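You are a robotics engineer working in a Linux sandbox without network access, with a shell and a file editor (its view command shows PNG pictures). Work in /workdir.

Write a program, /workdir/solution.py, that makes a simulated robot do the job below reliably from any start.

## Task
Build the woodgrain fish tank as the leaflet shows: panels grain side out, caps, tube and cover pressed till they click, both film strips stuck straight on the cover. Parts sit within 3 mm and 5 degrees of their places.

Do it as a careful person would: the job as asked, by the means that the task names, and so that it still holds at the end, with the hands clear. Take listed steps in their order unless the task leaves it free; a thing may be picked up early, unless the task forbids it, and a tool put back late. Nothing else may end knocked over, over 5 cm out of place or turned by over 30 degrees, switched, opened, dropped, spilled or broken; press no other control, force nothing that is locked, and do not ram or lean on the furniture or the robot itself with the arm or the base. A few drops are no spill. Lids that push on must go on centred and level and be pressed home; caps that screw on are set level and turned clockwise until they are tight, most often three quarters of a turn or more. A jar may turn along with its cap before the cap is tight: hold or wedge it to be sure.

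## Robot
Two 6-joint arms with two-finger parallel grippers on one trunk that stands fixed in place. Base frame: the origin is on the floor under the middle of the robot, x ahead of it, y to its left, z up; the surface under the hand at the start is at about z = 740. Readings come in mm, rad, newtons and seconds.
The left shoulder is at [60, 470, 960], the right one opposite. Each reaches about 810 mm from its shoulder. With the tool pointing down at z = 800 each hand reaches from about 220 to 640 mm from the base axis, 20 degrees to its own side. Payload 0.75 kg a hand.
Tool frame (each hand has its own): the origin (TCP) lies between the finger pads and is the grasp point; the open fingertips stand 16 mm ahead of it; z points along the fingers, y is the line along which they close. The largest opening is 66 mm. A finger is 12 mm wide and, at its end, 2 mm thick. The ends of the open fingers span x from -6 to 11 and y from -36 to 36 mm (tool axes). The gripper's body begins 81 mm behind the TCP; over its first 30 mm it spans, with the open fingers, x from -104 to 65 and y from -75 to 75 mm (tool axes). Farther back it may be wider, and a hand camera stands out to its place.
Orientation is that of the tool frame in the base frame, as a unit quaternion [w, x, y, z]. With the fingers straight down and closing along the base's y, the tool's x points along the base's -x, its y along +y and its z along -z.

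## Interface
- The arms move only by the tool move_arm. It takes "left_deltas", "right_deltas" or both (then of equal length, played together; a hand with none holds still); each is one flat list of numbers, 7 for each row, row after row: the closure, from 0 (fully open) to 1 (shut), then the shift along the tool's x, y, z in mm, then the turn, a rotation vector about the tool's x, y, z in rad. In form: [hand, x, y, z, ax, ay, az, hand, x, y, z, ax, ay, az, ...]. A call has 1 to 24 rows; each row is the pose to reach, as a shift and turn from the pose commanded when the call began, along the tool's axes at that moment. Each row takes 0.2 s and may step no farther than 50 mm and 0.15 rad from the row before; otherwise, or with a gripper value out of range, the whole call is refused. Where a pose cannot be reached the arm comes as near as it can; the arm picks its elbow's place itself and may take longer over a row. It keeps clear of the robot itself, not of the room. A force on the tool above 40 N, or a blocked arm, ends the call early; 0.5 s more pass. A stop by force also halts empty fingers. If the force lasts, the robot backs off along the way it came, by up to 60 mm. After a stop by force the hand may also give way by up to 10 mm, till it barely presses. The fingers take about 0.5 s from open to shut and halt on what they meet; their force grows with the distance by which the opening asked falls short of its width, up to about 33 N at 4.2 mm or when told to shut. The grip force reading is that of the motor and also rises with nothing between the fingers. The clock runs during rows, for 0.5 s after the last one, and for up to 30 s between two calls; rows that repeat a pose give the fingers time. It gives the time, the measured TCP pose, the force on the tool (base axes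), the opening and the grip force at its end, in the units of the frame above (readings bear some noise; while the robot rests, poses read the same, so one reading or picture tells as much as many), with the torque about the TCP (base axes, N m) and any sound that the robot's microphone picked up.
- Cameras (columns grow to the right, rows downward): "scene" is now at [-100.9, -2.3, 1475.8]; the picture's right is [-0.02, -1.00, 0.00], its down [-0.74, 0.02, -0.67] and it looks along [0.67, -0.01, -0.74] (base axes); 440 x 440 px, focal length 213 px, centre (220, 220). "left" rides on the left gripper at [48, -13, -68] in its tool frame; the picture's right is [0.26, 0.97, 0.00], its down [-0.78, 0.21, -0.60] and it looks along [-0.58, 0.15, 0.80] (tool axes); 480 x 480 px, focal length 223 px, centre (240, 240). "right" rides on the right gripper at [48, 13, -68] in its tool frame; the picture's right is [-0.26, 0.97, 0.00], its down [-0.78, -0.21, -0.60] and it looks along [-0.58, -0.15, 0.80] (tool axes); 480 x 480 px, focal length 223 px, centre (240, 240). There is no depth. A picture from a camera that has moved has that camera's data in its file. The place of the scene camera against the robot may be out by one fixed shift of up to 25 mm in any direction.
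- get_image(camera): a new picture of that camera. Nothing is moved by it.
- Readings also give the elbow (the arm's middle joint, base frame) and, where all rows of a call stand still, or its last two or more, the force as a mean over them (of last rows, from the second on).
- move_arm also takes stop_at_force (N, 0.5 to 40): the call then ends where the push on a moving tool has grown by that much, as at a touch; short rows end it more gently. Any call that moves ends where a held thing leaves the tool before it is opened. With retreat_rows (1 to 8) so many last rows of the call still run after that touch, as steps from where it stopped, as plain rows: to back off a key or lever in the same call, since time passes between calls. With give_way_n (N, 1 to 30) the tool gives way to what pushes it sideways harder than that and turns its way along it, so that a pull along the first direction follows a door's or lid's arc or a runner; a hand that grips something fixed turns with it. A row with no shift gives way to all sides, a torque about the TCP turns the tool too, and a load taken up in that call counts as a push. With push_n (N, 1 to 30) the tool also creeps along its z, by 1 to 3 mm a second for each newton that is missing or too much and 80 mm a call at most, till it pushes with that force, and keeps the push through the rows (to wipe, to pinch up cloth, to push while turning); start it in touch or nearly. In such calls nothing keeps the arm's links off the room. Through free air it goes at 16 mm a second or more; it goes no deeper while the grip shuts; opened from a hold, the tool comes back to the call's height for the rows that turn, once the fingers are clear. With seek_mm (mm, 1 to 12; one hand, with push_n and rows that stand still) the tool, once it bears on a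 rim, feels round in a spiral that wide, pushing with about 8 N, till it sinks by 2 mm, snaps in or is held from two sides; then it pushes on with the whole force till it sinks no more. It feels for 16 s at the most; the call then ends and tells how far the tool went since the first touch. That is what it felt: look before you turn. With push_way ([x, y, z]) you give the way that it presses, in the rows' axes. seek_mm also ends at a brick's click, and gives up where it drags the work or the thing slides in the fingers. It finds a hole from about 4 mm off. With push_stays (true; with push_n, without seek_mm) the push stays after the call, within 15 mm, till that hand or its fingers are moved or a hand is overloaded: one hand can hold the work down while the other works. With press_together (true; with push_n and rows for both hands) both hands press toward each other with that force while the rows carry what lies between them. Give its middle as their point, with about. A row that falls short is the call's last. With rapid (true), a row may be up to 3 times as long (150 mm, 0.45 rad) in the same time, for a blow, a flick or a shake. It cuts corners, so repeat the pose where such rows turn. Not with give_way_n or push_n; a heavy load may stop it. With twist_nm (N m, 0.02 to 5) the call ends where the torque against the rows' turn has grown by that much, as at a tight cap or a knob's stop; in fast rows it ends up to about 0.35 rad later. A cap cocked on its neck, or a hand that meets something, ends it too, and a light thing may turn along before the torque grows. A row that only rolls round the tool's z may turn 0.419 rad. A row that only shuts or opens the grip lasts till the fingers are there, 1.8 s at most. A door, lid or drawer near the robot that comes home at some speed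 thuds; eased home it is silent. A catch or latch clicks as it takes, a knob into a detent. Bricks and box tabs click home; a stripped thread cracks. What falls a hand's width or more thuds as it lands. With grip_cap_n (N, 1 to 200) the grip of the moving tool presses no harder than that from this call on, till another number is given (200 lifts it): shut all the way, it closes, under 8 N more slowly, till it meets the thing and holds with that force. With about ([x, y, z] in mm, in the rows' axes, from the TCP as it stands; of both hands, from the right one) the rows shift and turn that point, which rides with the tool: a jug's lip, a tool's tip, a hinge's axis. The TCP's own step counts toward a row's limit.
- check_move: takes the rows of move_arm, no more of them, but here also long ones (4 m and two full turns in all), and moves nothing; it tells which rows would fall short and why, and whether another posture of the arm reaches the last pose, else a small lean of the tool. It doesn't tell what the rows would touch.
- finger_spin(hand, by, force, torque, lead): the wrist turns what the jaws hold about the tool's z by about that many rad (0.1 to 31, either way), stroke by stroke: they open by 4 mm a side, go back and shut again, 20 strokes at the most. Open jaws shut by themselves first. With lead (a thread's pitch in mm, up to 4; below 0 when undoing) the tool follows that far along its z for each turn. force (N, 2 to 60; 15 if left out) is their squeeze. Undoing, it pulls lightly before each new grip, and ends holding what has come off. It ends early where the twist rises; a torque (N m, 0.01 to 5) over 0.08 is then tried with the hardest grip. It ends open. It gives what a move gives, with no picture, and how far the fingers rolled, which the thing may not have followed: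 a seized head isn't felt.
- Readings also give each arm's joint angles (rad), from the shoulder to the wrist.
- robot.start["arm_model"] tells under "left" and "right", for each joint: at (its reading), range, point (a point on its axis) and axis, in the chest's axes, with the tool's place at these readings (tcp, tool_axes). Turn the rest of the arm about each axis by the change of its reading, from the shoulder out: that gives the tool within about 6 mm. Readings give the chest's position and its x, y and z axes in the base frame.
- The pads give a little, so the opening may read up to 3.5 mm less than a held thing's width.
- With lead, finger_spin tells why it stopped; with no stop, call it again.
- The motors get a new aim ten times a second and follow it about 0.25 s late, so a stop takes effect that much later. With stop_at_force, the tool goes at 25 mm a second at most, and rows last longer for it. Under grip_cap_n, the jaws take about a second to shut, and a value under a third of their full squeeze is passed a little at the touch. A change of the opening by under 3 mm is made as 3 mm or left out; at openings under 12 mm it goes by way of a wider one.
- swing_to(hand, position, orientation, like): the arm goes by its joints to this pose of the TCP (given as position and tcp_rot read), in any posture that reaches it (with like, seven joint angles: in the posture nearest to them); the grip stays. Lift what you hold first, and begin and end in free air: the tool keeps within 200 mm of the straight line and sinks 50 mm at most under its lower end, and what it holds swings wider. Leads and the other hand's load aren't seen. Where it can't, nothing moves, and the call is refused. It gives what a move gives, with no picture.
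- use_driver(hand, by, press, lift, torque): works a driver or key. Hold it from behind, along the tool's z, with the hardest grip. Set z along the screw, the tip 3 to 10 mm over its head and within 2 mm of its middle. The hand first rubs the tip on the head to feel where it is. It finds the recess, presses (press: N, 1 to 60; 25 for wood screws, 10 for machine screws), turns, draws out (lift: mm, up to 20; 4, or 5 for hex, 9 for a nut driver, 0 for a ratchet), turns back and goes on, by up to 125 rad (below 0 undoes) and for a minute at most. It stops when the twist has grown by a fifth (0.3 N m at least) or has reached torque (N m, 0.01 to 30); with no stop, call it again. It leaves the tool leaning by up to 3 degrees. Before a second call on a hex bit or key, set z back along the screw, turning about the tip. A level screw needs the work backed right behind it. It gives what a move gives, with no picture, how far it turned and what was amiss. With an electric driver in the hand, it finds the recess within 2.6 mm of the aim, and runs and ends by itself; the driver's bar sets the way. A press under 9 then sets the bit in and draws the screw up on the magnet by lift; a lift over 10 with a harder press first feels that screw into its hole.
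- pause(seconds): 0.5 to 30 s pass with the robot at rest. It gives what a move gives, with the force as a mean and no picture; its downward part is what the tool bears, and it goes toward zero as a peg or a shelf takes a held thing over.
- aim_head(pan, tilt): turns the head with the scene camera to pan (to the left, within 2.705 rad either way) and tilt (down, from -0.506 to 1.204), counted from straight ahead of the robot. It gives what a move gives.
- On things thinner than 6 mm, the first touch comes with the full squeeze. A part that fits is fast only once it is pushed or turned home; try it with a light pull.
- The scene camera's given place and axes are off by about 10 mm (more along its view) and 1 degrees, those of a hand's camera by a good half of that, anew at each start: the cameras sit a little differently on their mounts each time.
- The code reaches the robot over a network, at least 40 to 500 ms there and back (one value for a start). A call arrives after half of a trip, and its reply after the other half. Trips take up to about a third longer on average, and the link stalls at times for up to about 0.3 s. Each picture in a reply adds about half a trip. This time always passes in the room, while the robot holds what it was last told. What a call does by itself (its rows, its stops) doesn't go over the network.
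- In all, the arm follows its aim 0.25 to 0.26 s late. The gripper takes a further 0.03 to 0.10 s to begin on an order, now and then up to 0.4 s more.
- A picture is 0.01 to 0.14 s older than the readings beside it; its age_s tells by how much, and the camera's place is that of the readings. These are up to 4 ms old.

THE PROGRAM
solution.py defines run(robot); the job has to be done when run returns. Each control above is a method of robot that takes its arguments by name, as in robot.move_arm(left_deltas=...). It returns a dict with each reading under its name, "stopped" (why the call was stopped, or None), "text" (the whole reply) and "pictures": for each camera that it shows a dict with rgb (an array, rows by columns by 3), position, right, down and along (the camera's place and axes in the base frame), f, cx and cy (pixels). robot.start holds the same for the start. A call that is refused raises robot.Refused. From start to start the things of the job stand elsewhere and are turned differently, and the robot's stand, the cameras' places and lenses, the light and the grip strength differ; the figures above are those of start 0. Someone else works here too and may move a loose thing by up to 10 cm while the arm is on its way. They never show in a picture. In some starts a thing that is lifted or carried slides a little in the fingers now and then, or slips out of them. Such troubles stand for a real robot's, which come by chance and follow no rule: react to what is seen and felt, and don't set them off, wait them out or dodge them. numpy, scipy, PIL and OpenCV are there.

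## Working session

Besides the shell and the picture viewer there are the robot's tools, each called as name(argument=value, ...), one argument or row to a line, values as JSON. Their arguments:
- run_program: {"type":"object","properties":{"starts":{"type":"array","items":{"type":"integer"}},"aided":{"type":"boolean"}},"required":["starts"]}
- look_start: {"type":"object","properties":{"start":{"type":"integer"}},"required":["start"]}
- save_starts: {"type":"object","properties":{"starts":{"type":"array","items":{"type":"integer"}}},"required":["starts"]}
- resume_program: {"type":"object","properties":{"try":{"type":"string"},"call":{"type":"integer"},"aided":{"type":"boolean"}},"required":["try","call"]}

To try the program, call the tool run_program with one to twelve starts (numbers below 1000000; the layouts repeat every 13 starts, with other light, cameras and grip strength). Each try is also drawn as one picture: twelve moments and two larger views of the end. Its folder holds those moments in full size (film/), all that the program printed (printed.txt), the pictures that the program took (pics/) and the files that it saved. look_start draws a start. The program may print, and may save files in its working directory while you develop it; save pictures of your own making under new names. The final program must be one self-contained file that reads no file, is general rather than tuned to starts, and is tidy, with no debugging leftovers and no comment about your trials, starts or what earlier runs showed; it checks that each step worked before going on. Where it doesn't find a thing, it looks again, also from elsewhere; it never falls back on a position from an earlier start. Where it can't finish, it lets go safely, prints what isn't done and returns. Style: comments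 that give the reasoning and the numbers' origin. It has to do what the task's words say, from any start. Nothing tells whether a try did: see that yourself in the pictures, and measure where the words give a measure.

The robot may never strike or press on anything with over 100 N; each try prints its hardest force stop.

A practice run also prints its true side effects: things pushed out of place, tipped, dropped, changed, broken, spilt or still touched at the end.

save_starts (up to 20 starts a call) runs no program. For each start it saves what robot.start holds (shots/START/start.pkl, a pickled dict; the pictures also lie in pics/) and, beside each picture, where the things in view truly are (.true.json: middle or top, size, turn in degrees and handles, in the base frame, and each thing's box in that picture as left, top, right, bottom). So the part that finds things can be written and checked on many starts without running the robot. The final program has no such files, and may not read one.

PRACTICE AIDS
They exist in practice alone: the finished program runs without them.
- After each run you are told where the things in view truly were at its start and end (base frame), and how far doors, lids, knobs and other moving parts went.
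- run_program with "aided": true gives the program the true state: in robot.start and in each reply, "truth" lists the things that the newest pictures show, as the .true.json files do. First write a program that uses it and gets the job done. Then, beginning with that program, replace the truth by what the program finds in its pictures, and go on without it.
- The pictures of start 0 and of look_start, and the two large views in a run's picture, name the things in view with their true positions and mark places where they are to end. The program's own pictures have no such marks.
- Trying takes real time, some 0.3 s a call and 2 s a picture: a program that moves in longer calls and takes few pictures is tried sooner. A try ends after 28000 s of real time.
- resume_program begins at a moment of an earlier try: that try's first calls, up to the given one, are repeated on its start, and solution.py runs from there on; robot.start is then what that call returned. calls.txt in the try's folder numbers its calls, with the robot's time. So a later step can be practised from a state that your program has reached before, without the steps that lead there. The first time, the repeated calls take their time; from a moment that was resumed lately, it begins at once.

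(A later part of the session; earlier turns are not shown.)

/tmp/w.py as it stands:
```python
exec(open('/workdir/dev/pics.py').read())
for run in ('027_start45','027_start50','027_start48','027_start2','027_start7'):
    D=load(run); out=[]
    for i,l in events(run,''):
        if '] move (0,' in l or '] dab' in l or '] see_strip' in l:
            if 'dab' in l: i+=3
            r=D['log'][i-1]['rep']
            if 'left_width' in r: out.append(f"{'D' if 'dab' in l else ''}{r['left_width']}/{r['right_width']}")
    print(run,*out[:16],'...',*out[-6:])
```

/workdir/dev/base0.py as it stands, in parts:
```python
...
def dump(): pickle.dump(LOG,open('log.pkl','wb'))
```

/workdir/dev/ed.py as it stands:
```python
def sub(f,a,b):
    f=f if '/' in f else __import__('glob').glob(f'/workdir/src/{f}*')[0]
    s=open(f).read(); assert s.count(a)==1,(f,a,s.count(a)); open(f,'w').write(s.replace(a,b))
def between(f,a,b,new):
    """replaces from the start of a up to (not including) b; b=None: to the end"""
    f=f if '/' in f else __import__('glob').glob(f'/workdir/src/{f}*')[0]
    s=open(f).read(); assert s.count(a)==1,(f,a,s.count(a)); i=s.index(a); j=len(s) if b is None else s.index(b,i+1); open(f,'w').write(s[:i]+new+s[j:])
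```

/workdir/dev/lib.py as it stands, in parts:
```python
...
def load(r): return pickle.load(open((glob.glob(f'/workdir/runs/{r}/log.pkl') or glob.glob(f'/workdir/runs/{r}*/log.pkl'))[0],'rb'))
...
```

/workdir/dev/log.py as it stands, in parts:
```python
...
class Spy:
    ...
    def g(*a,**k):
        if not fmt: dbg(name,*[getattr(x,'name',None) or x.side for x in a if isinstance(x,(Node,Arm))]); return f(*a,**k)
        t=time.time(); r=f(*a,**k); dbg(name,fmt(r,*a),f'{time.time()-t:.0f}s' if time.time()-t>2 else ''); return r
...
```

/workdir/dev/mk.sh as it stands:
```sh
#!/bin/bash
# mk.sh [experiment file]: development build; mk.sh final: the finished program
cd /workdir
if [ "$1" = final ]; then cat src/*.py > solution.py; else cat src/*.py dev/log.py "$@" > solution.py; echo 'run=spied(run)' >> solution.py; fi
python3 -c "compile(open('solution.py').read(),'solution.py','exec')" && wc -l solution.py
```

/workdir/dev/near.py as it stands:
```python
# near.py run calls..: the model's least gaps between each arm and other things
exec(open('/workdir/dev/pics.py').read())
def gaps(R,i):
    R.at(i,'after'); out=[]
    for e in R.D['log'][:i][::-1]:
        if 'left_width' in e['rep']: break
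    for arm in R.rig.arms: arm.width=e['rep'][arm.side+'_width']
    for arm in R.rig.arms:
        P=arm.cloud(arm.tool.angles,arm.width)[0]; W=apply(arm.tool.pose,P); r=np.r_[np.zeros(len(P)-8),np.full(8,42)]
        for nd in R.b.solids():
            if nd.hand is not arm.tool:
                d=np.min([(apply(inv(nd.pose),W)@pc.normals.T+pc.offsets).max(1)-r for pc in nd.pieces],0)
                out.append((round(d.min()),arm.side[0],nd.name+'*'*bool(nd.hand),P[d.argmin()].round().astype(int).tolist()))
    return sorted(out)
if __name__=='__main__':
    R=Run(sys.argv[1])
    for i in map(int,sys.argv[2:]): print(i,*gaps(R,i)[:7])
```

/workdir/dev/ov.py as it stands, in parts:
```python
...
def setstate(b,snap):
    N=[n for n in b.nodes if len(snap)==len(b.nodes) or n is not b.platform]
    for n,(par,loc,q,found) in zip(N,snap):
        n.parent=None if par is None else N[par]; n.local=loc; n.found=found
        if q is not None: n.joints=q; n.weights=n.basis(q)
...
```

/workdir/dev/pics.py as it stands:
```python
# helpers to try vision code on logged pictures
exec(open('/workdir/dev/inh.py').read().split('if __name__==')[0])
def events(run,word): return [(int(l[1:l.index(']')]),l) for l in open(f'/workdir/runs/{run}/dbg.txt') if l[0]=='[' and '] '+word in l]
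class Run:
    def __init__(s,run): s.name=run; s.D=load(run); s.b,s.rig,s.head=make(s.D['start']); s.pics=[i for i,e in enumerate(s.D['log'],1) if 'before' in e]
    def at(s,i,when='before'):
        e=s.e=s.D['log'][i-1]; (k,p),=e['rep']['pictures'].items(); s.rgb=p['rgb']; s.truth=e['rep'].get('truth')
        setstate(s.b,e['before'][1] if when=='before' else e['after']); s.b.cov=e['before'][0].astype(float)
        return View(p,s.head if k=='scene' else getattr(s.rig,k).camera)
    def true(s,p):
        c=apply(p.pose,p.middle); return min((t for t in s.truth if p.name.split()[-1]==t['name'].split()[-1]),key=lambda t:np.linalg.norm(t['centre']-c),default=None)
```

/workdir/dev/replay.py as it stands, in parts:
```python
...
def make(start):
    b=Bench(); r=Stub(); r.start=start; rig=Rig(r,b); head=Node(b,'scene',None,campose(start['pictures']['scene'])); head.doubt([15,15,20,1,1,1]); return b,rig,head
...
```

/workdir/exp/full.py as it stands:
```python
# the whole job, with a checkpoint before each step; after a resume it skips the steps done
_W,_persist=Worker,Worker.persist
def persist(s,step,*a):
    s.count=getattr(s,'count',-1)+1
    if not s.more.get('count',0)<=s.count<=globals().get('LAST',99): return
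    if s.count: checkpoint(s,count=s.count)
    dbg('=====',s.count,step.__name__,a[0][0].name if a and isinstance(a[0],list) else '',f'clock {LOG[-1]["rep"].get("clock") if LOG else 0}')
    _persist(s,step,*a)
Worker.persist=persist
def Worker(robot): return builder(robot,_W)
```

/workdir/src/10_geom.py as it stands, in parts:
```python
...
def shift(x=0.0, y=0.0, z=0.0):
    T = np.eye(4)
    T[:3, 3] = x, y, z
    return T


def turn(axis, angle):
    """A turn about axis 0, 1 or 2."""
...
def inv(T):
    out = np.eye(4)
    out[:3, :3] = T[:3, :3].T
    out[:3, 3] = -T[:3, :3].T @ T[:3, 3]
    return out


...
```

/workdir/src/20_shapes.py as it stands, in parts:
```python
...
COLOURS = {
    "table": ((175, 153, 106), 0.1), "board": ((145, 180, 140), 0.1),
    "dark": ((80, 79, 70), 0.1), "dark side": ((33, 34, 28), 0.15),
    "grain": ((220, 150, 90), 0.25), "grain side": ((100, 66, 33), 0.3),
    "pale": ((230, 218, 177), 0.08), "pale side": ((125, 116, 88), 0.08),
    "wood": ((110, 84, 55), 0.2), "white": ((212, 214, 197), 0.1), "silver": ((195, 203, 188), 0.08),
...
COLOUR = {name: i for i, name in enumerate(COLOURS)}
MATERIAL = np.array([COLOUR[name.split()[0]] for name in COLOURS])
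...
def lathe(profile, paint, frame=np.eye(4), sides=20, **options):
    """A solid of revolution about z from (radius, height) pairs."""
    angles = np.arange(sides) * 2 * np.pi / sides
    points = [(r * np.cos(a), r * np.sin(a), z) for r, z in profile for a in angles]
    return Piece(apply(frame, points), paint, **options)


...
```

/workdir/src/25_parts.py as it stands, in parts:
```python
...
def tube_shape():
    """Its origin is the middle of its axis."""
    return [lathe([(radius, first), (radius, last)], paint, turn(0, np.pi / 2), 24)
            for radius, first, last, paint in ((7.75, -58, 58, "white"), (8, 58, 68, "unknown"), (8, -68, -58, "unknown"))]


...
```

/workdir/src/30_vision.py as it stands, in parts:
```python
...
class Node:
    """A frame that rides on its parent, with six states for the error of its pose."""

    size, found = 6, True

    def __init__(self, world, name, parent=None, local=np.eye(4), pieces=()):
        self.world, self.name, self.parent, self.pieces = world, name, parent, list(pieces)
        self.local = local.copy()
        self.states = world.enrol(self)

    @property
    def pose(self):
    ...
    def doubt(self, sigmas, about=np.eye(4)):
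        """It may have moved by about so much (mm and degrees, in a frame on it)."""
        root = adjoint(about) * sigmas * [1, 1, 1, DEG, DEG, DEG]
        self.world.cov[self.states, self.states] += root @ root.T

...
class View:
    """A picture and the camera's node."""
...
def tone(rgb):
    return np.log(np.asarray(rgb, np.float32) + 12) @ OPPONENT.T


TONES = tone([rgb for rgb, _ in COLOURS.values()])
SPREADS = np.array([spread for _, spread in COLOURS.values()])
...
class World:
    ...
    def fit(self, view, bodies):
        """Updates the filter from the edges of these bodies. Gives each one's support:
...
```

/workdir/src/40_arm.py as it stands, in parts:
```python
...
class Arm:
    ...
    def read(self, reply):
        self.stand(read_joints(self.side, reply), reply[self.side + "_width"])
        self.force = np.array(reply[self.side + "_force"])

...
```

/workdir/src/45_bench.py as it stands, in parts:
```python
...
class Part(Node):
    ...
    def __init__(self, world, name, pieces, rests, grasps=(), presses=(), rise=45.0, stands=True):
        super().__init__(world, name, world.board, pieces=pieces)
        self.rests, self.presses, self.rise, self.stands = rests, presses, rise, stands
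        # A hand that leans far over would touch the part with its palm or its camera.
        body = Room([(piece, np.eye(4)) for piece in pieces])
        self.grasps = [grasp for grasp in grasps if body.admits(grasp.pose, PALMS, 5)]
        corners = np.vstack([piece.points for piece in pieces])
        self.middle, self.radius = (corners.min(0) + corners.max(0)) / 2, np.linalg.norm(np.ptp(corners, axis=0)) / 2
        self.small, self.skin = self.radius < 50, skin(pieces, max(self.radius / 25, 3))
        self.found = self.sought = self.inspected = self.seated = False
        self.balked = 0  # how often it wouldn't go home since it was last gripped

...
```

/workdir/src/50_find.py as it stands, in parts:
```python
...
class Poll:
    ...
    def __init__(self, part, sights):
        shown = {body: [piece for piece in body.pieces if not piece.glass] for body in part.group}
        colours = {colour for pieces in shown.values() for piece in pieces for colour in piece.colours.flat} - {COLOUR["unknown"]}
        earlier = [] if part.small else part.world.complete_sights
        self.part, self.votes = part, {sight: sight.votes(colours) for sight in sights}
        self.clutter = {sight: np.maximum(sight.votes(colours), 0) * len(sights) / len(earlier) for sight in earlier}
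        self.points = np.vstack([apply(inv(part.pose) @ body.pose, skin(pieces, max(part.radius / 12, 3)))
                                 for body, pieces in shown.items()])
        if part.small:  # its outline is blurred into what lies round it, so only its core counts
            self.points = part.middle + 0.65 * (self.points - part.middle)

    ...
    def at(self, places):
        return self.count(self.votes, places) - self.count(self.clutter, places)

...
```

View /workdir/v/a.png

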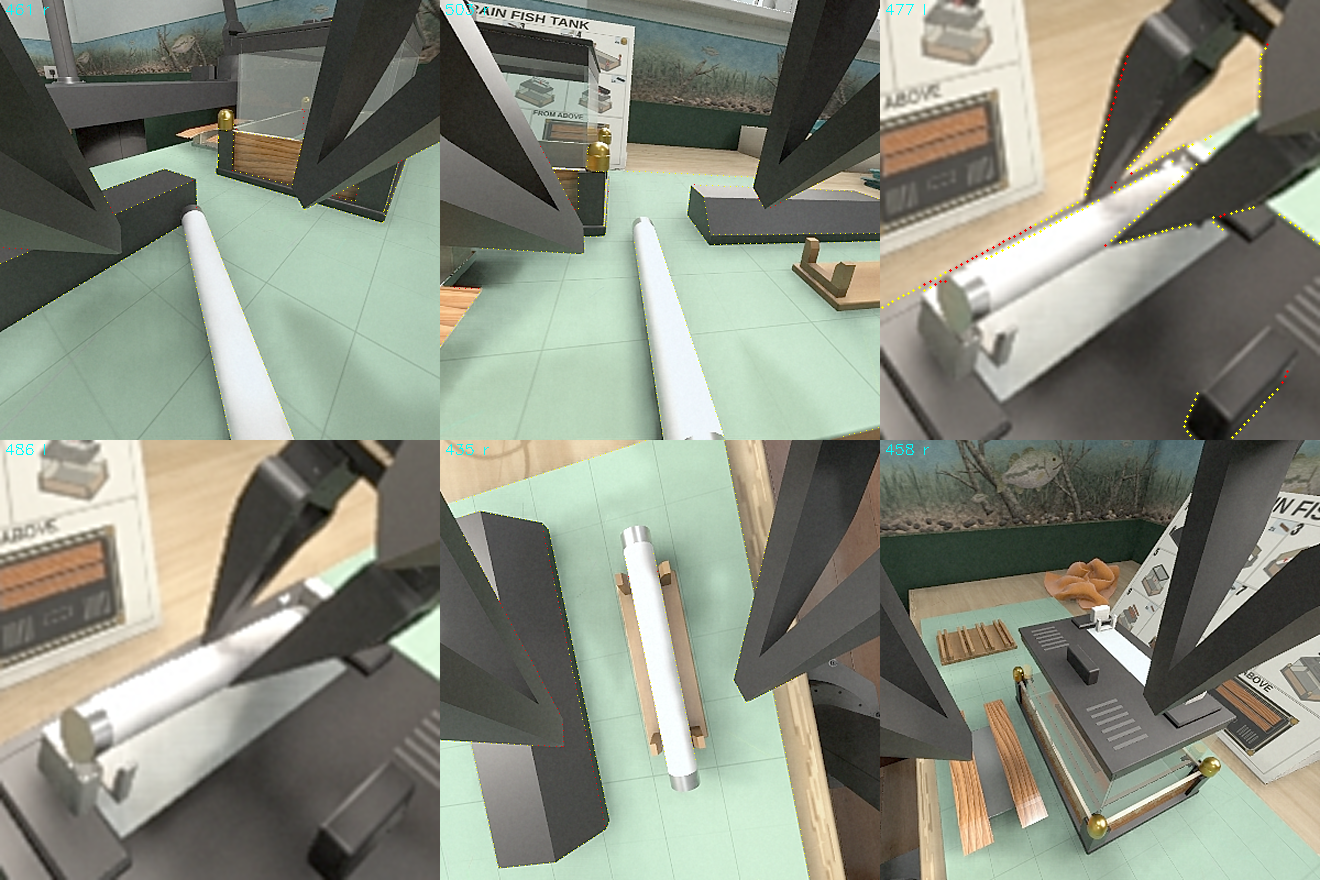

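```bash
cd /workdir && sed -n 176,375p src/30_vision.py; cat src/20_shapes.py
```

```text
        if not len(near):
            continue
        normals = piece.normals @ T[:3, :3].T
        slope = rays[near] @ normals.T + 1e-12
        reach = (normals @ T[:3, 3] - piece.offsets) / slope
        entries = np.where(slope < 0, reach, -np.inf)
        enter, leave = entries.max(1), np.where(slope > 0, reach, np.inf).min(1)
        hit = (enter < leave) & (enter > 0) & (enter < depth[near])
        depth[near[hit]] = enter[hit]
        colour[near[hit]] = np.where(normals @ up > 0.5, *piece.colours.T)[entries[hit].argmax(1)]
    return depth, colour


class Marks:
    """Points on the edges that a view should show, with the change of tone across each."""

    def __init__(self, view, bodies, others, spacing):
        to_camera = inv(view.camera.pose)
        frames = {body: to_camera @ body.pose for body in [*bodies, *others]}
        ends, owner = [np.zeros((0, 2, 3))], [np.zeros(0, int)]
        for i, body in enumerate(bodies):
            eye = inv(frames[body])[:3, 3]
            for piece in body.pieces:
                front = (piece.normals @ eye + piece.offsets > 0)[piece.faces]
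                shown = front.any(1) if piece.creases else front[:, 0] != front[:, 1]
                ends.append(apply(frames[body], piece.ends[shown]))
                owner.append(np.full(shown.sum(), i))
        ends, owner = np.concatenate(ends), np.concatenate(owner)

        # Walk along the edges in fine steps and keep a point every `spacing` pixels.
        way = ends[:, 1] - ends[:, 0]
        counts = np.ceil(np.linalg.norm(way, axis=1) / 0.6).astype(int)
        edge = np.repeat(np.arange(len(ends)), counts)
        step = way[edge] / counts[edge, None]
        points = ends[edge, 0] + step * (np.arange(len(edge)) - (np.cumsum(counts) - counts)[edge] + 0.5)[:, None]
        pixels = view.pixels(points)
        along = view.pixels(points + step) - pixels
        length = np.linalg.norm(along, axis=1) * (view.inside(pixels) & (points[:, 2] > 15))
        keep = np.flatnonzero(np.diff(np.cumsum(length) // spacing, prepend=0))
        points, pixels, along, owner = points[keep], pixels[keep], unit(along[keep]), owner[edge[keep]]
        across = along[:, ::-1] * [1, -1]

        # An edge counts where nothing hides it and no second one, nearly as strong, runs right beside it.
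        probes = pixels + np.array([-1.6, -0.15, 0, 0.15, 1.6])[:, None, None] * across
        placed = [(piece, T) for body, T in frames.items() for piece in body.pieces] + (view.hands or [])
        depth, colour = (a.reshape(5, -1) for a in cast(view, placed, probes.reshape(-1, 2)))
        steps = np.diff(TONES[colour[[0, 1, 3, 4]]], axis=0)
        before, here, after = np.linalg.norm(steps, axis=2)
        keep = ((depth[2] > points[:, 2] - 0.7) & (here > 0.35) & (np.maximum(before, after) < 0.55 * here)
                & (colour < COLOUR["print"]).all(0))
        self.view, self.bodies = view, bodies
        self.points, self.pixels, self.along, self.across, self.owner, self.change, distinct = (
            a[keep] for a in (points, pixels, along, across, owner, steps.sum(0), MATERIAL[colour[0]] != MATERIAL[colour[4]]))
        # Between two faces of one material, an edge may vanish with the light and a shadow pass for it.
        self.trust = np.where(distinct, 1, 0.25)
        self.sure = distinct & (np.linalg.norm(self.change * [0.4, 1, 1], axis=1) > 0.32)

    def slopes(self):
        """Pixels across the edge for a change of each state."""
        camera = self.view.camera
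        pose, (x, y, z) = camera.pose, self.points.T
        a, b = self.across.T
        push = np.stack([a, b, -(a * x + b * y) / z], 1) * (self.view.f / z)[:, None] @ pose[:3, :3].T
        wrench = np.hstack([push, np.cross(apply(pose, self.points), push)])
        base = camera.gain()
        H = np.zeros((len(wrench), base.shape[1]))
        for i, body in enumerate(self.bodies):
            H[self.owner == i] = wrench[self.owner == i] @ (body.gain() - base)
        return H

    def matches(self, reach):
        """For each pixel within `reach` across each edge: the exact place of a step
        of tone that peaks there, and how well (0 to 1) it suits the expected one."""
        steps = np.arange(-reach - 2, reach + 3)
        line = self.pixels[:, None] + steps[:, None] * self.across[:, None]
        rgb = sum(self.view.colours(line + k * self.along[:, None]) for k in (-1.3, 0, 1.3)) / 3
        way, size = unit(self.change), np.linalg.norm(self.change, axis=1)[:, None]
        level = (rgb * (way @ OPPONENT / (rgb.mean(1) + 12))[:, None]).sum(2)
        slope = level[:, 2:] - level[:, :-2]
        before, here, after = slope[:, :-2], slope[:, 1:-1], slope[:, 2:]
        place = steps[2:-2] + 0.5 * (after - before) / np.maximum(2 * here - before - after, 1e-6)
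        tones = tone(rgb)
        jump = tones[:, 4:] - tones[:, :-4]
        rise = (jump * way[:, None]).sum(2)
        likeness = rise / (np.linalg.norm(jump, axis=2) + 1e-6)
        quality = np.clip((rise - 0.1) / (0.35 * size + 1e-6), 0, 1) * np.clip((likeness - 0.3) / 0.4, 0, 1)
        peak = (here > before) & (here >= after) & (here > 0.03) & self.view.inside(line[:, 2:-2], 1)
        return np.where(peak, place, 0), quality * peak


class World:
    def __init__(self):
        self.nodes, self.cov = [], np.zeros((0, 0))
        self.random = np.random.default_rng(0)

    def enrol(self, node):
        self.nodes.append(node)
        self.cov = np.pad(self.cov, (0, node.size))
        return slice(len(self.cov) - node.size, len(self.cov))

    def save(self):
        return self.cov.copy(), [(node.parent, node.local) for node in self.nodes]

    def restore(self, saved):
        self.cov = saved[0].copy()
        for node, (parent, local) in zip(self.nodes, saved[1]):
            node.parent, node.local = parent, local

    def nudge(self, change):
        for node in self.nodes:
            node.nudge(change[node.states])

    def solids(self):
        return [node for node in self.nodes if node.pieces and node.found]

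    def marks(self, view, bodies, spacing=4.0):
        return Marks(view, bodies, [body for body in self.solids() if view.hands is None or not body.hand], spacing)

    def search(self, marks, moved):
        """The change of the states that lays most edges on suitable steps of tone.

        A cloud of guesses from the filter's own spread is drawn ever tighter round
        the best ones, on scores that are blurred ever less."""
        H = marks.slopes()
        values, vectors = np.linalg.eigh(self.cov)
        root = vectors * np.sqrt(np.maximum(values, 0))
        squares, ways = np.linalg.eigh(root.T @ (H.T @ H) @ root)
        count = int(np.clip((squares > len(H)).sum(), 1, 8))
        S, ways = np.sqrt(np.abs(squares[::-1][:count])), root @ ways[:, ::-1][:, :count]
        spread = S / np.sqrt(len(H))
        if np.linalg.norm(spread) < 1.2:
            return 0 * moved
        U = H @ ways / S
        # The few edges that lie across the many count for more: they alone fix that direction.
        weights = marks.trust * (U ** 2).sum(1) ** 0.7
        reach = int(np.clip(4 * np.linalg.norm(spread), 8, 60))
        quality, rows, before = marks.matches(reach)[1], np.arange(len(H)), (H @ moved) @ U / S
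        guesses = self.random.normal(size=(1500, count)) * np.linspace(0, 1.3, 1500)[:, None]
        for blur in np.geomspace(max(spread[0] / 2.5, 1.5), 1.0, 7):
            ramp = np.arange(-int(2.5 * blur), int(2.5 * blur) + 1)
            scores = ndimage.grey_dilation(np.log(quality + 1e-4), structure=-0.5 * (ramp[None] / blur) ** 2)
            scores = np.pad(np.exp(scores), ((0, 0), (1, 1)))
            at = np.clip(np.rint(guesses @ (U * S).T).astype(int) + reach + 1, 0, 2 * reach + 2)
            total = scores[rows, at] @ weights / weights.sum() - 0.003 * ((guesses + before) ** 2).sum(1)
            best = guesses[np.argsort(-total)[:30]]
            jitter = self.random.normal(size=(600, count)) * np.minimum(blur / spread / np.sqrt(count), 0.6)
            guesses = np.vstack([best, np.tile(best, (20, 1)) + jitter])
        return ways @ best[0]

    def fit(self, view, bodies):
        """Updates the filter from the edges of these bodies. Gives each one's support:
        the share of its expected edge points that the picture shows, and their number."""
        moved = np.zeros(len(self.cov))
        identity = np.eye(len(moved))
        information = 0 * identity
        # After a large step the marks lie beside other stretches of their edges, so the search is repeated.
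        for _ in range(3):
            marks = self.marks(view, bodies, 6.0)
            if len(marks.owner) < 6:
                break
            change = self.search(marks, moved)
            small = np.abs(marks.slopes() @ change).max() < 5
            self.nudge(change)
            moved = moved + change
            if small:
                break
        for widths in ((3.0, 2.5, 2.0, 1.5), (1.5, 1.2, 1.0, 0.8), (0.8, 0.7)):
            marks = self.marks(view, bodies)
            if not len(marks.owner):
                break
            H = marks.slopes()
            place, quality = marks.matches(int(3 * widths[0]) + 1)
            change = 0 * moved
            for width in widths:
                miss = place - (H @ change)[:, None]
                pull = quality * np.exp(-0.5 * (miss / width) ** 2)
                total = pull.sum(1)
                # Errors along an edge go together, so a point counts as if it were
                # 1.2 pixels off, not the 0.2 that its own noise would give.
                weight = marks.trust * total / (total + 0.2) / max(1.2, width) ** 2
                target = (pull * place).sum(1) / (total + 1e-9) + H @ moved
                information = H.T @ (H * weight[:, None])
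                change = np.linalg.solve(identity + self.cov @ information, self.cov @ (H.T @ (weight * target))) - moved
            self.nudge(change)
            moved = moved + change
        cov = np.linalg.solve(identity + self.cov @ information, self.cov)
        self.cov = (cov + cov.T) / 2
        return self.support(view, bodies)

    def support(self, view, bodies, within=1.2):
        marks, supports = self.marks(view, bodies, within / 0.3), collections.defaultdict(lambda: (0.0, 0))
        if len(marks.owner):
            place, quality = marks.matches(int(within) + 1)
            found = ((np.abs(place) < within) & (quality > 0.3)).any(1)
            counts = np.bincount(marks.owner, marks.sure, len(bodies))
            shares = np.bincount(marks.owner, found & marks.sure, len(bodies)) / np.maximum(counts, 1)
            supports.update(zip(bodies, zip(shares, counts)))
        return supports


# ----------------------------------------------------------------------------
# Shapes: every thing is a few convex pieces, which serve both to predict its
# edges in a picture and to keep the hands off it.
# ----------------------------------------------------------------------------

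# Each surface's median RGB in pictures balanced on the board, and the spread of its hue.
COLOURS = {
    "table": ((175, 153, 106), 0.1), "board": ((145, 180, 140), 0.1),
    "dark": ((80, 79, 70), 0.1), "dark side": ((33, 34, 28), 0.15),
    "grain": ((220, 150, 90), 0.25), "grain side": ((100, 66, 33), 0.3),
    "pale": ((230, 218, 177), 0.08), "pale side": ((125, 116, 88), 0.08),
    "wood": ((110, 84, 55), 0.2), "white": ((212, 214, 197), 0.1), "silver": ((195, 203, 188), 0.08),
    "gold": ((112, 104, 40), 0.28),
    # Against these two no edge is sought: it couldn't be told from their own.
    "print": ((212, 214, 197), 0.1), "unknown": ((128, 128, 128), 9.0),
}
COLOUR = {name: i for i, name in enumerate(COLOURS)}
MATERIAL = np.array([COLOUR[name.split()[0]] for name in COLOURS])


class Piece:
    """A convex solid. `paint` names its colour, or does so for a face's normal. The light comes from
    above, so that may be a pair: the colour of a face while it looks up, and a darker one otherwise."""

    def __init__(self, points, paint, creases=False, edges=True, glass=False):
        hull = ConvexHull(np.asarray(points, float))
        planes, face = np.unique(hull.equations.round(4) + 0.0, axis=0, return_inverse=True)
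        self.points, self.triangles = hull.points[hull.vertices], hull.points[hull.simplices]
        self.normals, self.offsets = planes[:, :3], planes[:, 3]
        self.colours = np.array([[COLOUR[name] for name in np.broadcast_to(paint(n) if callable(paint) else paint, 2)]
                                 for n in self.normals])
        self.creases, self.glass = creases, glass
        found = [(*np.delete(hull.simplices[i], k), face[i], face[j])
                 for i, others in enumerate(hull.neighbors) for k, j in enumerate(others)
                 if edges and not glass and i < j and face[i] != face[j]]
        found = np.array(found, int).reshape(-1, 4)
        self.ends, self.faces = hull.points[found[:, :2]], found[:, 2:]


def box(xs, ys, zs, paint, bevel=0.0, **options):
    corners = np.array(list(itertools.product(xs, ys, zs)), float)
    if bevel:
        inward = bevel * np.sign(corners.mean(0) - corners)
        corners = np.vstack([corners + inward * (1 - axis) for axis in np.eye(3)])
    return Piece(corners, paint, **options)


def lathe(profile, paint, frame=np.eye(4), sides=20, **options):
    """A solid of revolution about z from (radius, height) pairs."""
    angles = np.arange(sides) * 2 * np.pi / sides
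    points = [(r * np.cos(a), r * np.sin(a), z) for r, z in profile for a in angles]
    return Piece(apply(frame, points), paint, **options)


def skin(pieces, spacing):
    """Points all over the pieces' surfaces, their corners among them."""
    points = []
    for a, b, c in np.concatenate([piece.triangles for piece in pieces]):
        n = int(np.linalg.norm([a - b, b - c, c - a], axis=1).max() / spacing) + 1
        i, j = np.triu_indices(n + 1)
        points.append(a + np.outer(j / n, b - a) + np.outer(i / n, c - b))
    points = np.vstack([piece.points for piece in pieces] + points)
    return points[np.unique(np.rint(points / spacing), axis=0, return_index=True)[1]]


def span(half, middle=0.0):
    return middle - half, middle + half


BLACK, GRAIN, PALE = ((name, name + " side") for name in ("dark", "grain", "pale"))
```

```bash
cd /workdir && cat > dev/tube.py <<'EOF'
# tube.py: caches the logged pictures that show the tube with the filter's state and the true lengthwise place
exec(open('/workdir/dev/w.py').read())
import glob
out=[]
for d in sorted(glob.glob('/workdir/runs/03[78]_*')+glob.glob('/workdir/runs/040_start1[34]*')):
    run=d.split('/')[-1]
    try: ev=events(run,'pick tube')
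    except Exception: continue
    if not ev or not os.path.exists(d+'/log.pkl'): continue
    R=Run(run); a=ev[0][0]; z=min([i for i,_ in events(run,'pick cover')+events(run,'SEATED') if i>a]+[a+110]); items=[]
    for i in R.pics:
        if a<=i<=z or (i<29 and i%2):
            v=R.at(i,'after'); b=R.b; T={t['name']:t for t in R.truth or []}
            ref=next((n for n in T if 'hood' in n),None)
            if 'lamp tube' not in T or not b.tube.found: continue
            w=next((e['rep'] for e in R.D['log'][:i][::-1] if 'left_width' in e['rep']),None)
            items.append((i,R.e['rep']['pictures'],R.e['after'],R.e['before'][0],T))
    pickle.dump((R.D['start'],items),open(f'/tmp/tube_{run}.pkl','wb')); print(run,len(items),flush=True); del R
EOF
python dev/tube.py 2>&1 | tr '\n' ' '; du -ch /tmp/tube_* | tail -1; grep -n "def truepose" -A6 dev/*.py | head -12
```

```text
037_start105 17 037_start106 17 037_start107 17 037_start108 17 037_start109 17 037_start110 17 037_start111 17 037_start113 17 037_start115 17 037_start116 17 037_start117 17 038_start118 18 038_start120 17 038_start122 11 040_start139 17 040_start142 37 288M	total
dev/cal.py:2:def truepose(t):
dev/cal.py-3-    if 'cap' in t['name'] or 'panel' in t['name'] or 'tank' in t['name'] or 'cover' in t['name']: z=t['foot_top_z'][0]
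dev/cal.py-4-    else: z=t['centre'][2]
dev/cal.py-5-    return shift(*t['centre'][:2],z)@turn(2,(t['yaw']+90)*DEG)
dev/cal.py-6-def build(start,truth=None):
dev/cal.py-7-    import json
dev/cal.py-8-    T=truth or json.load(open(f'/workdir/shots/{start}/pics/000_scene.true.json'))['things']
--
dev/replay.py:5:def truepose(t):
dev/replay.py-6-    n=t['name'].split()[-1]; z=t['centre'][2] if n in('tube','strip') else t['foot_top_z'][0]
dev/replay.py-7-    P=shift(*t['centre'][:2],z)@turn(2,(t['yaw']+90)*DEG)
dev/replay.py-8-    if n=='hood' and t['tilt']: P=shift(*t['centre'])@turn(2,(t['yaw']+90)*DEG)@shift(z=-15.5)
```

```bash
cd /workdir && cat > /tmp/t3.py <<'EOF'
exec(open('/workdir/dev/w.py').read())
import glob
paint=sys.argv[1]
if paint!='unknown':
    i=COLOUR['silver'] if paint[0]=='s' else None
    rgb=eval(paint); COLOURS['steel']=(rgb,0.1)
    names=[n for n in COLOURS if n not in('print','unknown','steel')]+['steel','print','unknown']
    COLOUR.update({n:i for i,n in enumerate(names)}); MATERIAL=np.array([COLOUR[n.split()[0]] for n in names]); TONES=tone([COLOURS[n][0] for n in names]); SPREADS=np.array([COLOURS[n][1] for n in names])
    tube_shape=lambda:[lathe([(r,a),(r,z)],p,turn(0,np.pi/2),24) for r,a,z,p in ((7.75,-58,58,'white'),(8,58,68,'steel'),(8,-68,-58,'steel'))]
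res=collections.defaultdict(list); cols=[]
for f in sorted(glob.glob('/tmp/tube_*.pkl')):
    start,items=pickle.load(open(f,'rb')); b,rig,head=make(start)
    B=[np.array(t['centre'])-[-68,280,9] for it in items for n,t in it[4].items() if 'stand' in n and 'panel' in n or n=='stand'][:1] or [np.array(t['centre'])-[-68,280,9] for it in items for n,t in it[4].items() if 'stand' in n][:1]
    for i,pics,after,cov,T in items:
        (k,p),=pics.items()
        if k=='scene' or i<29 and i%4!=1: continue
        setstate(b,after); v=View(p,getattr(rig,k).camera); t=b.tube; P=inv(b.board.pose)@t.pose
        if t.parent is b.hood: continue
        e0=(P[:3,3]-(T['lamp tube']['centre']-B[0]))@P[:3,1]; L=t.local
        kind='far' if i<29 else 'lying' if not t.hand else 'own' if t.hand is getattr(rig,k).tool else 'watch'
        for d in (-5,5):
            b.cov=np.zeros_like(b.cov); t.local=L@shift(y=d-e0); t.doubt([.5,5,.5,.3,0,.3]); 
            s=b.fit(v,[t])[t]
            res[kind].append((e0,(inv(L)@t.local)[1,3]+e0,np.sqrt(b.cov[t.states,t.states][1,1]),s[0],s[1]))
for k,r in res.items():
    r=np.array(r); g=r[:,2]<2.5
    print(paint,k,len(r),f'logged rms {np.sqrt(np.mean(r[:,0]**2)):.1f} sharp {g.mean():.2f}',f'err med {np.median(abs(r[g,1])):.1f} p90 {np.percentile(abs(r[g,1]),90):.1f} >3: {(abs(r[g,1])>3).sum()}' if g.any() else '',f'sig {np.median(r[:,2]):.1f} share {r[:,3].mean():.2f} min {np.percentile(r[r[:,4]>7,3],5):.2f} n {r[:,4].mean():.0f}')
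EOF
(python /tmp/t3.py unknown; python /tmp/t3.py "(140,143,130)") > /tmp/o1 2>&1 & (python /tmp/t3.py "(110,112,102)"; python /tmp/t3.py "(85,87,78)") > /tmp/o2 2>&1; wait; cat /tmp/o1 /tmp/o2
```

```text
unknown far 128 logged rms 0.4 sharp 0.00  sig 5.0 share 0.40 min 0.77 n 3
unknown lying 72 logged rms 2.6 sharp 0.01 err med 4.8 p90 4.8 >3: 1 sig 5.0 share 0.87 min 0.95 n 51
unknown own 110 logged rms 3.6 sharp 0.03 err med 4.2 p90 5.1 >3: 3 sig 5.0 share 0.86 min 0.51 n 58
unknown watch 108 logged rms 3.7 sharp 0.00  sig 5.0 share 0.82 min 0.42 n 17
(140,143,130) far 128 logged rms 0.4 sharp 0.09 err med 0.9 p90 3.1 >3: 2 sig 5.0 share 0.36 min 0.62 n 6
(140,143,130) lying 72 logged rms 2.6 sharp 0.57 err med 0.4 p90 1.2 >3: 3 sig 1.2 share 0.78 min 0.62 n 66
(140,143,130) own 110 logged rms 3.6 sharp 1.00 err med 0.8 p90 3.5 >3: 14 sig 0.3 share 0.82 min 0.50 n 81
(140,143,130) watch 108 logged rms 3.7 sharp 0.94 err med 2.4 p90 10.4 >3: 41 sig 1.0 share 0.77 min 0.38 n 21
(110,112,102) far 128 logged rms 0.4 sharp 0.07 err med 0.9 p90 2.1 >3: 0 sig 5.0 share 0.33 min 0.55 n 6
(110,112,102) lying 72 logged rms 2.6 sharp 0.58 err med 0.4 p90 1.5 >3: 2 sig 1.2 share 0.77 min 0.62 n 66
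(110,112,102) own 110 logged rms 3.6 sharp 1.00 err med 1.0 p90 4.1 >3: 18 sig 0.3 share 0.83 min 0.55 n 82
(110,112,102) watch 108 logged rms 3.7 sharp 0.94 err med 2.7 p90 10.2 >3: 48 sig 1.0 share 0.76 min 0.38 n 21
(85,87,78) far 128 logged rms 0.4 sharp 0.07 err med 0.9 p90 3.2 >3: 2 sig 5.0 share 0.31 min 0.51 n 7
(85,87,78) lying 72 logged rms 2.6 sharp 0.57 err med 0.6 p90 2.8 >3: 3 sig 1.2 share 0.69 min 0.53 n 73
(85,87,78) own 110 logged rms 3.6 sharp 1.00 err med 1.0 p90 4.2 >3: 19 sig 0.3 share 0.72 min 0.46 n 101
(85,87,78) watch 108 logged rms 3.7 sharp 0.94 err med 2.7 p90 10.2 >3: 48 sig 1.0 share 0.66 min 0.38 n 28
```

```bash
cd /workdir && sed -i 's/            res\[kind\].append(/            if len(sys.argv)>2 and kind in sys.argv[2]: cols.append((f[-7:-4],i,kind[0],e0,(inv(L)@t.local)[1,3]+e0,np.sqrt(b.cov[t.states,t.states][1,1])))\n            res[kind].append(/' /tmp/t3.py && cat >> /tmp/t3.py <<'EOF'
for run,g in itertools.groupby(cols,key=lambda c:c[0]):
    g=list(g); print(run,*[f'{a[1]}{a[2]}({a[3]:.0f}):'+(f'{a[4]:.0f},{c[4]:.0f}' if a[5]<2.5 else '-') for a,c in zip(g[::2],g[1::2])][:12])
EOF
python /tmp/t3.py "(140,143,130)" "own lying watch" | tail -16
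```

```text
105 367l(1):- 372l(1):1,1 378o(1):1,1 381o(-1):-1,-1 383w(-0):7,7 385o(-0):1,2 386w(-0):- 389w(-1):8,8
106 342l(0):- 347l(0):-0,-0 353o(0):0,0 356o(-1):-1,-1 358w(0):-11,11 360o(0):-1,1 361w(0):1,3 364w(0):-
107 372l(0):- 378l(0):-0,-0 383o(-0):-1,-1 386o(-0):-1,-1 388w(-0):1,1 390o(-0):1,1 391w(-0):0,-0 393w(0):0,1
108 349l(0):- 352l(0):-1,3 359o(0):1,1 361o(0):-14,4 364w(1):-1,9 366o(0):-15,3 367w(1):-1,9 369w(0):-2,-2
109 375l(-0):- 378l(-0):-0,1 385o(0):-2,3 387o(1):-12,4 390w(-0):-3,7 392o(0):-5,3 393w(0):-3,-2 395w(-1):-3,5
110 406l(-0):- 410l(-0):-0,-0 416o(-0):-1,-1 418o(1):-0,0 420w(1):3,4 422o(1):0,2 423w(1):3,3 425w(0):2,2
111 354l(0):- 359l(0):-0,-0 365o(0):0,0 368o(0):0,0 370w(-0):2,2 372o(1):2,2 373w(1):2,3 375w(-0):3,3
113 355l(-0):- 359l(-0):-0,-0 364o(1):-1,-1 367o(1):-0,-0 370w(1):-12,11 372o(0):0,0 373w(0):2,15 375w(1):11,3
115 367l(-0):- 371l(-0):-0,-0 378o(-0):0,0 381o(-1):0,0 383w(-1):2,17 385o(0):1,2 386w(0):- 388w(-0):-
116 418l(0):- 424l(0):-1,-1 429o(-0):1,1 432o(-0):0,0 434w(0):-0,1 436o(-0):1,1 437w(-0):-1,-1 439w(-0):1,1
117 335l(-0):- 340l(-0):-0,-0 346o(0):-0,-0 348o(-0):-1,-1 350w(-0):2,10 352o(0):-0,-0 353w(0):8,3 355w(0):-11,4
118 443l(1):- 448l(1):1,1 473l(0):0,0 480o(0):1,1 483o(-1):-0,-0 485w(-1):2,10 487o(-1):-2,-2 488w(-1):2,10 491w(-1):2,2
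120 432l(-0):- 436l(-0):-0,-0 443o(-1):-1,0 446o(0):1,1 449w(0):1,10 451o(-0):1,1 452w(-0):-1,14 455w(0):-1,1
122 434l(-0):- 437l(-0):0,1 444o(-0):-9,-0
139 387l(0):- 392l(0):-0,-0 398o(1):-0,0 401o(1):0,0 403w(2):4,4 405o(1):2,2 406w(1):2,10 409w(2):-
142 430l(0):- 435l(0):-0,-0 442o(-0):0,0 461l(-10):1,1 466o(-9):-4,-4 469o(-9):-4,13 471w(-8):-9,2 473o(-8):-3,-3 474w(-8):-8,2 477w(-7):-2,4 486w(-8):-2,5 488o(-7):-2,-2
```

```bash
cd /workdir && cat > /tmp/e6.py <<'EOF'
exec(open('/workdir/dev/ed.py').read())
sub('20','''    "gold": ((112, 104, 40), 0.28),
''','''    "gold": ((112, 104, 40), 0.28), "chrome": ((140, 143, 130), 0.1),
''')
sub('25','''(8, 58, 68, "unknown"), (8, -68, -58, "unknown"))]''','''(8, 58, 68, "chrome"), (8, -68, -58, "chrome"))]''')
sub('30','''        keep = ((depth[2] > points[:, 2] - 0.7) & (here > 0.35) & (np.maximum(before, after) < 0.55 * here)
                & (colour < COLOUR["print"]).all(0))
''','''        keep = ((depth[2] > points[:, 2] - 0.7) & (here > 0.35) & (np.maximum(before, after) < 0.55 * here)
                & (colour < COLOUR["print"]).all(0))
        # Chrome mirrors the greys round it, so it stands out only against the green board.
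        keep &= (colour != COLOUR["chrome"]).all(0) | (colour == COLOUR["board"]).any(0)
''')
EOF
python /tmp/e6.py; dev/mk.sh exp/full.py; python /tmp/t3.py unknown "own lying watch"
```

```text
2704 solution.py
unknown far 128 logged rms 0.4 sharp 0.00  sig 5.0 share 0.37 min 0.55 n 4
unknown lying 72 logged rms 2.6 sharp 0.51 err med 0.3 p90 1.1 >3: 0 sig 2.1 share 0.77 min 0.61 n 65
unknown own 110 logged rms 3.6 sharp 0.75 err med 0.6 p90 3.6 >3: 9 sig 0.3 share 0.86 min 0.56 n 78
unknown watch 108 logged rms 3.7 sharp 0.03 err med 2.8 p90 4.2 >3: 1 sig 5.0 share 0.82 min 0.42 n 17
105 367l(1):- 372l(1):1,1 378o(1):1,1 381o(-1):-1,-1 383w(-0):- 385o(-0):1,4 386w(-0):- 389w(-1):-
106 342l(0):- 347l(0):-0,-0 353o(0):0,0 356o(-1):-1,-1 358w(0):- 360o(0):-0,-0 361w(0):- 364w(0):-
107 372l(0):- 378l(0):-0,-0 383o(-0):-1,-0 386o(-0):-1,-1 388w(-0):- 390o(-0):0,0 391w(-0):- 393w(0):-
108 349l(0):- 352l(0):- 359o(0):-1,4 361o(0):- 364w(1):- 366o(0):- 367w(1):- 369w(0):-
109 375l(-0):- 378l(-0):1,2 385o(0):-4,5 387o(1):- 390w(-0):- 392o(0):- 393w(0):- 395w(-1):-
110 406l(-0):- 410l(-0):-0,-0 416o(-0):-1,-1 418o(1):0,0 420w(1):- 422o(1):- 423w(1):- 425w(0):-
111 354l(0):- 359l(0):-0,-0 365o(0):0,0 368o(0):0,0 370w(-0):- 372o(1):1,1 373w(1):- 375w(-0):-
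113 355l(-0):- 359l(-0):-0,-0 364o(1):-1,-1 367o(1):-0,-0 370w(1):- 372o(0):0,0 373w(0):- 375w(1):-
115 367l(-0):- 371l(-0):-0,-0 378o(-0):0,0 381o(-1):0,0 383w(-1):- 385o(0):1,1 386w(0):- 388w(-0):-
116 418l(0):- 424l(0):-1,-1 429o(-0):-0,-0 432o(-0):0,0 434w(0):- 436o(-0):1,1 437w(-0):- 439w(-0):-
117 335l(-0):- 340l(-0):-0,-0 346o(0):-0,-0 348o(-0):-1,-1 350w(-0):- 352o(0):0,0 353w(0):- 355w(0):-
118 443l(1):- 448l(1):1,1 473l(0):0,0 480o(0):1,1 483o(-1):-0,-0 485w(-1):-5,5 487o(-1):-4,2 488w(-1):- 491w(-1):-
120 432l(-0):- 436l(-0):-0,-0 443o(-1):0,0 446o(0):1,1 449w(0):1,3 451o(-0):1,1 452w(-0):- 455w(0):-
122 434l(-0):- 437l(-0):2,3 444o(-0):-6,5
139 387l(0):- 392l(0):-0,-0 398o(1):-0,0 401o(1):0,0 403w(2):- 405o(1):- 406w(1):- 409w(2):-
142 430l(0):- 435l(0):-1,-1 442o(-0):1,1 461l(-10):- 466o(-9):-7,2 469o(-9):- 471w(-8):- 473o(-8):- 474w(-8):- 477w(-7):- 486w(-8):- 488o(-7):-
```

```bash
cd /workdir && cat > /tmp/e7.py <<'EOF'
exec(open('/workdir/dev/ed.py').read())
sub('30','''        # Chrome mirrors the greys round it, so it stands out only against the green board.
        keep &= (colour != COLOUR["chrome"]).all(0) | (colour == COLOUR["board"]).any(0)
''','''        # Chrome mirrors what is round it: its edges are plain on the board, but not at the fingers or the hood.
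        lying = np.array([not (body.hand or body.seated) for body in bodies], bool)
        keep &= (colour != COLOUR["chrome"]).all(0) | lying[owner]
''')
sub('30','size, found = 6, True','size, found, seated = 6, True, False')
sub('45','self.found = self.sought = self.inspected = self.seated = False','self.found = self.sought = self.inspected = False')
sub('50','- {COLOUR["unknown"]}','- {COLOUR["unknown"], COLOUR["chrome"]}')
EOF
python /tmp/e7.py; dev/mk.sh exp/full.py; sed 's/for d in (-5,5)/for d in (-1,1)/; s/\[.5,5,.5/[.5,2,.5/; s/<2.5/<1.8/g' /tmp/t3.py > /tmp/t4.py; python /tmp/t4.py unknown "lying far" | cut -c1-170 > /tmp/o1 &  python dev/refind.py 038_start122 450 461 tube;  python dev/refind.py 040_start142 447 459 tube; wait; cat /tmp/o1
```

```text
2705 solution.py
1 None [ 59. -96. 145.] votes -1.21 - 0.16 0.05,0.12/130 0s
1 (5.0, 0.92) [  50. -258.    8.] votes 2.00 - 0.00 0.84,0.92/162 0s
122 True [  49. -257.    9.] x [1.  0.1 0.1] y [-0.1  1.   0. ] true [([48, -256, 8], 61)] 1s
1 None [ 49. -90. 148.] votes -0.57 - 0.16 0.17,0.37/62 0s
1 (3.2, 0.9) [  68. -261.    8.] votes 1.17 - 0.00 0.80,0.90/82 0s
142 True [  61. -257.    7.] x [ 0.6  0.8 -0.1] y [-0.8  0.6 -0. ] true [([59, -257, 8], 163)] 1s
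unknown far 128 logged rms 0.4 sharp 0.27 err med 0.9 p90 1.6 >3: 0 sig 2.0 share 0.36 min 0.57 n 6
unknown lying 72 logged rms 2.6 sharp 0.60 err med 0.4 p90 0.9 >3: 1 sig 1.0 share 0.81 min 0.67 n 66
unknown own 110 logged rms 3.6 sharp 0.01 err med 0.5 p90 0.5 >3: 0 sig 2.0 share 0.86 min 0.54 n 57
unknown watch 108 logged rms 3.7 sharp 0.00  sig 2.0 share 0.83 min 0.38 n 17
105 5f(1):0,2 9f(1):-0,1 13f(1):- 17f(1):- 367l(1):- 372l(1):1,1
106 5f(-0):- 9f(0):-1,0 13f(0):- 17f(0):- 342l(0):- 347l(0):-0,-0
107 5f(0):- 9f(-0):- 13f(-0):- 17f(-0):- 372l(0):- 378l(0):-0,-0
108 5f(0):1,1 9f(0):- 13f(0):- 17f(0):- 349l(0):- 352l(0):-0,3
109 5f(0):-0,1 9f(0):-1,1 13f(0):- 17f(0):- 375l(-0):- 378l(-0):-0,1
110 5f(-0):- 9f(0):- 13f(0):- 17f(0):- 406l(-0):-0,1 410l(-0):-0,-0
111 5f(0):- 9f(0):- 13f(0):- 17f(0):- 354l(0):- 359l(0):-0,-0
113 5f(-0):-1,1 9f(-0):- 13f(-0):- 17f(-0):- 355l(-0):- 359l(-0):-0,-0
115 5f(0):-1,1 9f(0):- 13f(0):- 17f(0):- 367l(-0):- 371l(-0):-0,-0
116 5f(-0):-1,1 9f(0):- 13f(0):- 17f(0):- 418l(0):- 424l(0):-1,-1
117 5f(-0):-0,1 9f(0):- 13f(0):- 17f(0):- 335l(-0):- 340l(-0):-0,-0
118 5f(1):-0,1 9f(1):1,3 13f(1):- 17f(1):- 443l(1):- 448l(1):1,1 473l(0):0,0
120 5f(-0):- 9f(0):-1,2 13f(0):- 17f(0):- 432l(-0):-1,1 436l(-0):-0,-0
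122 5f(0):-0,1 9f(0):- 13f(0):- 17f(0):- 434l(-0):- 437l(-0):0,1
139 5f(-0):0,2 9f(0):- 13f(0):- 17f(0):- 387l(0):- 392l(0):-0,-0
142 5f(0):-0,1 9f(-0):0,2 13f(-0):- 17f(-0):- 430l(0):- 435l(0):-0,-0 461l(-10):1,1 500l(-9):-0,0 503l(-9):-2,1
```

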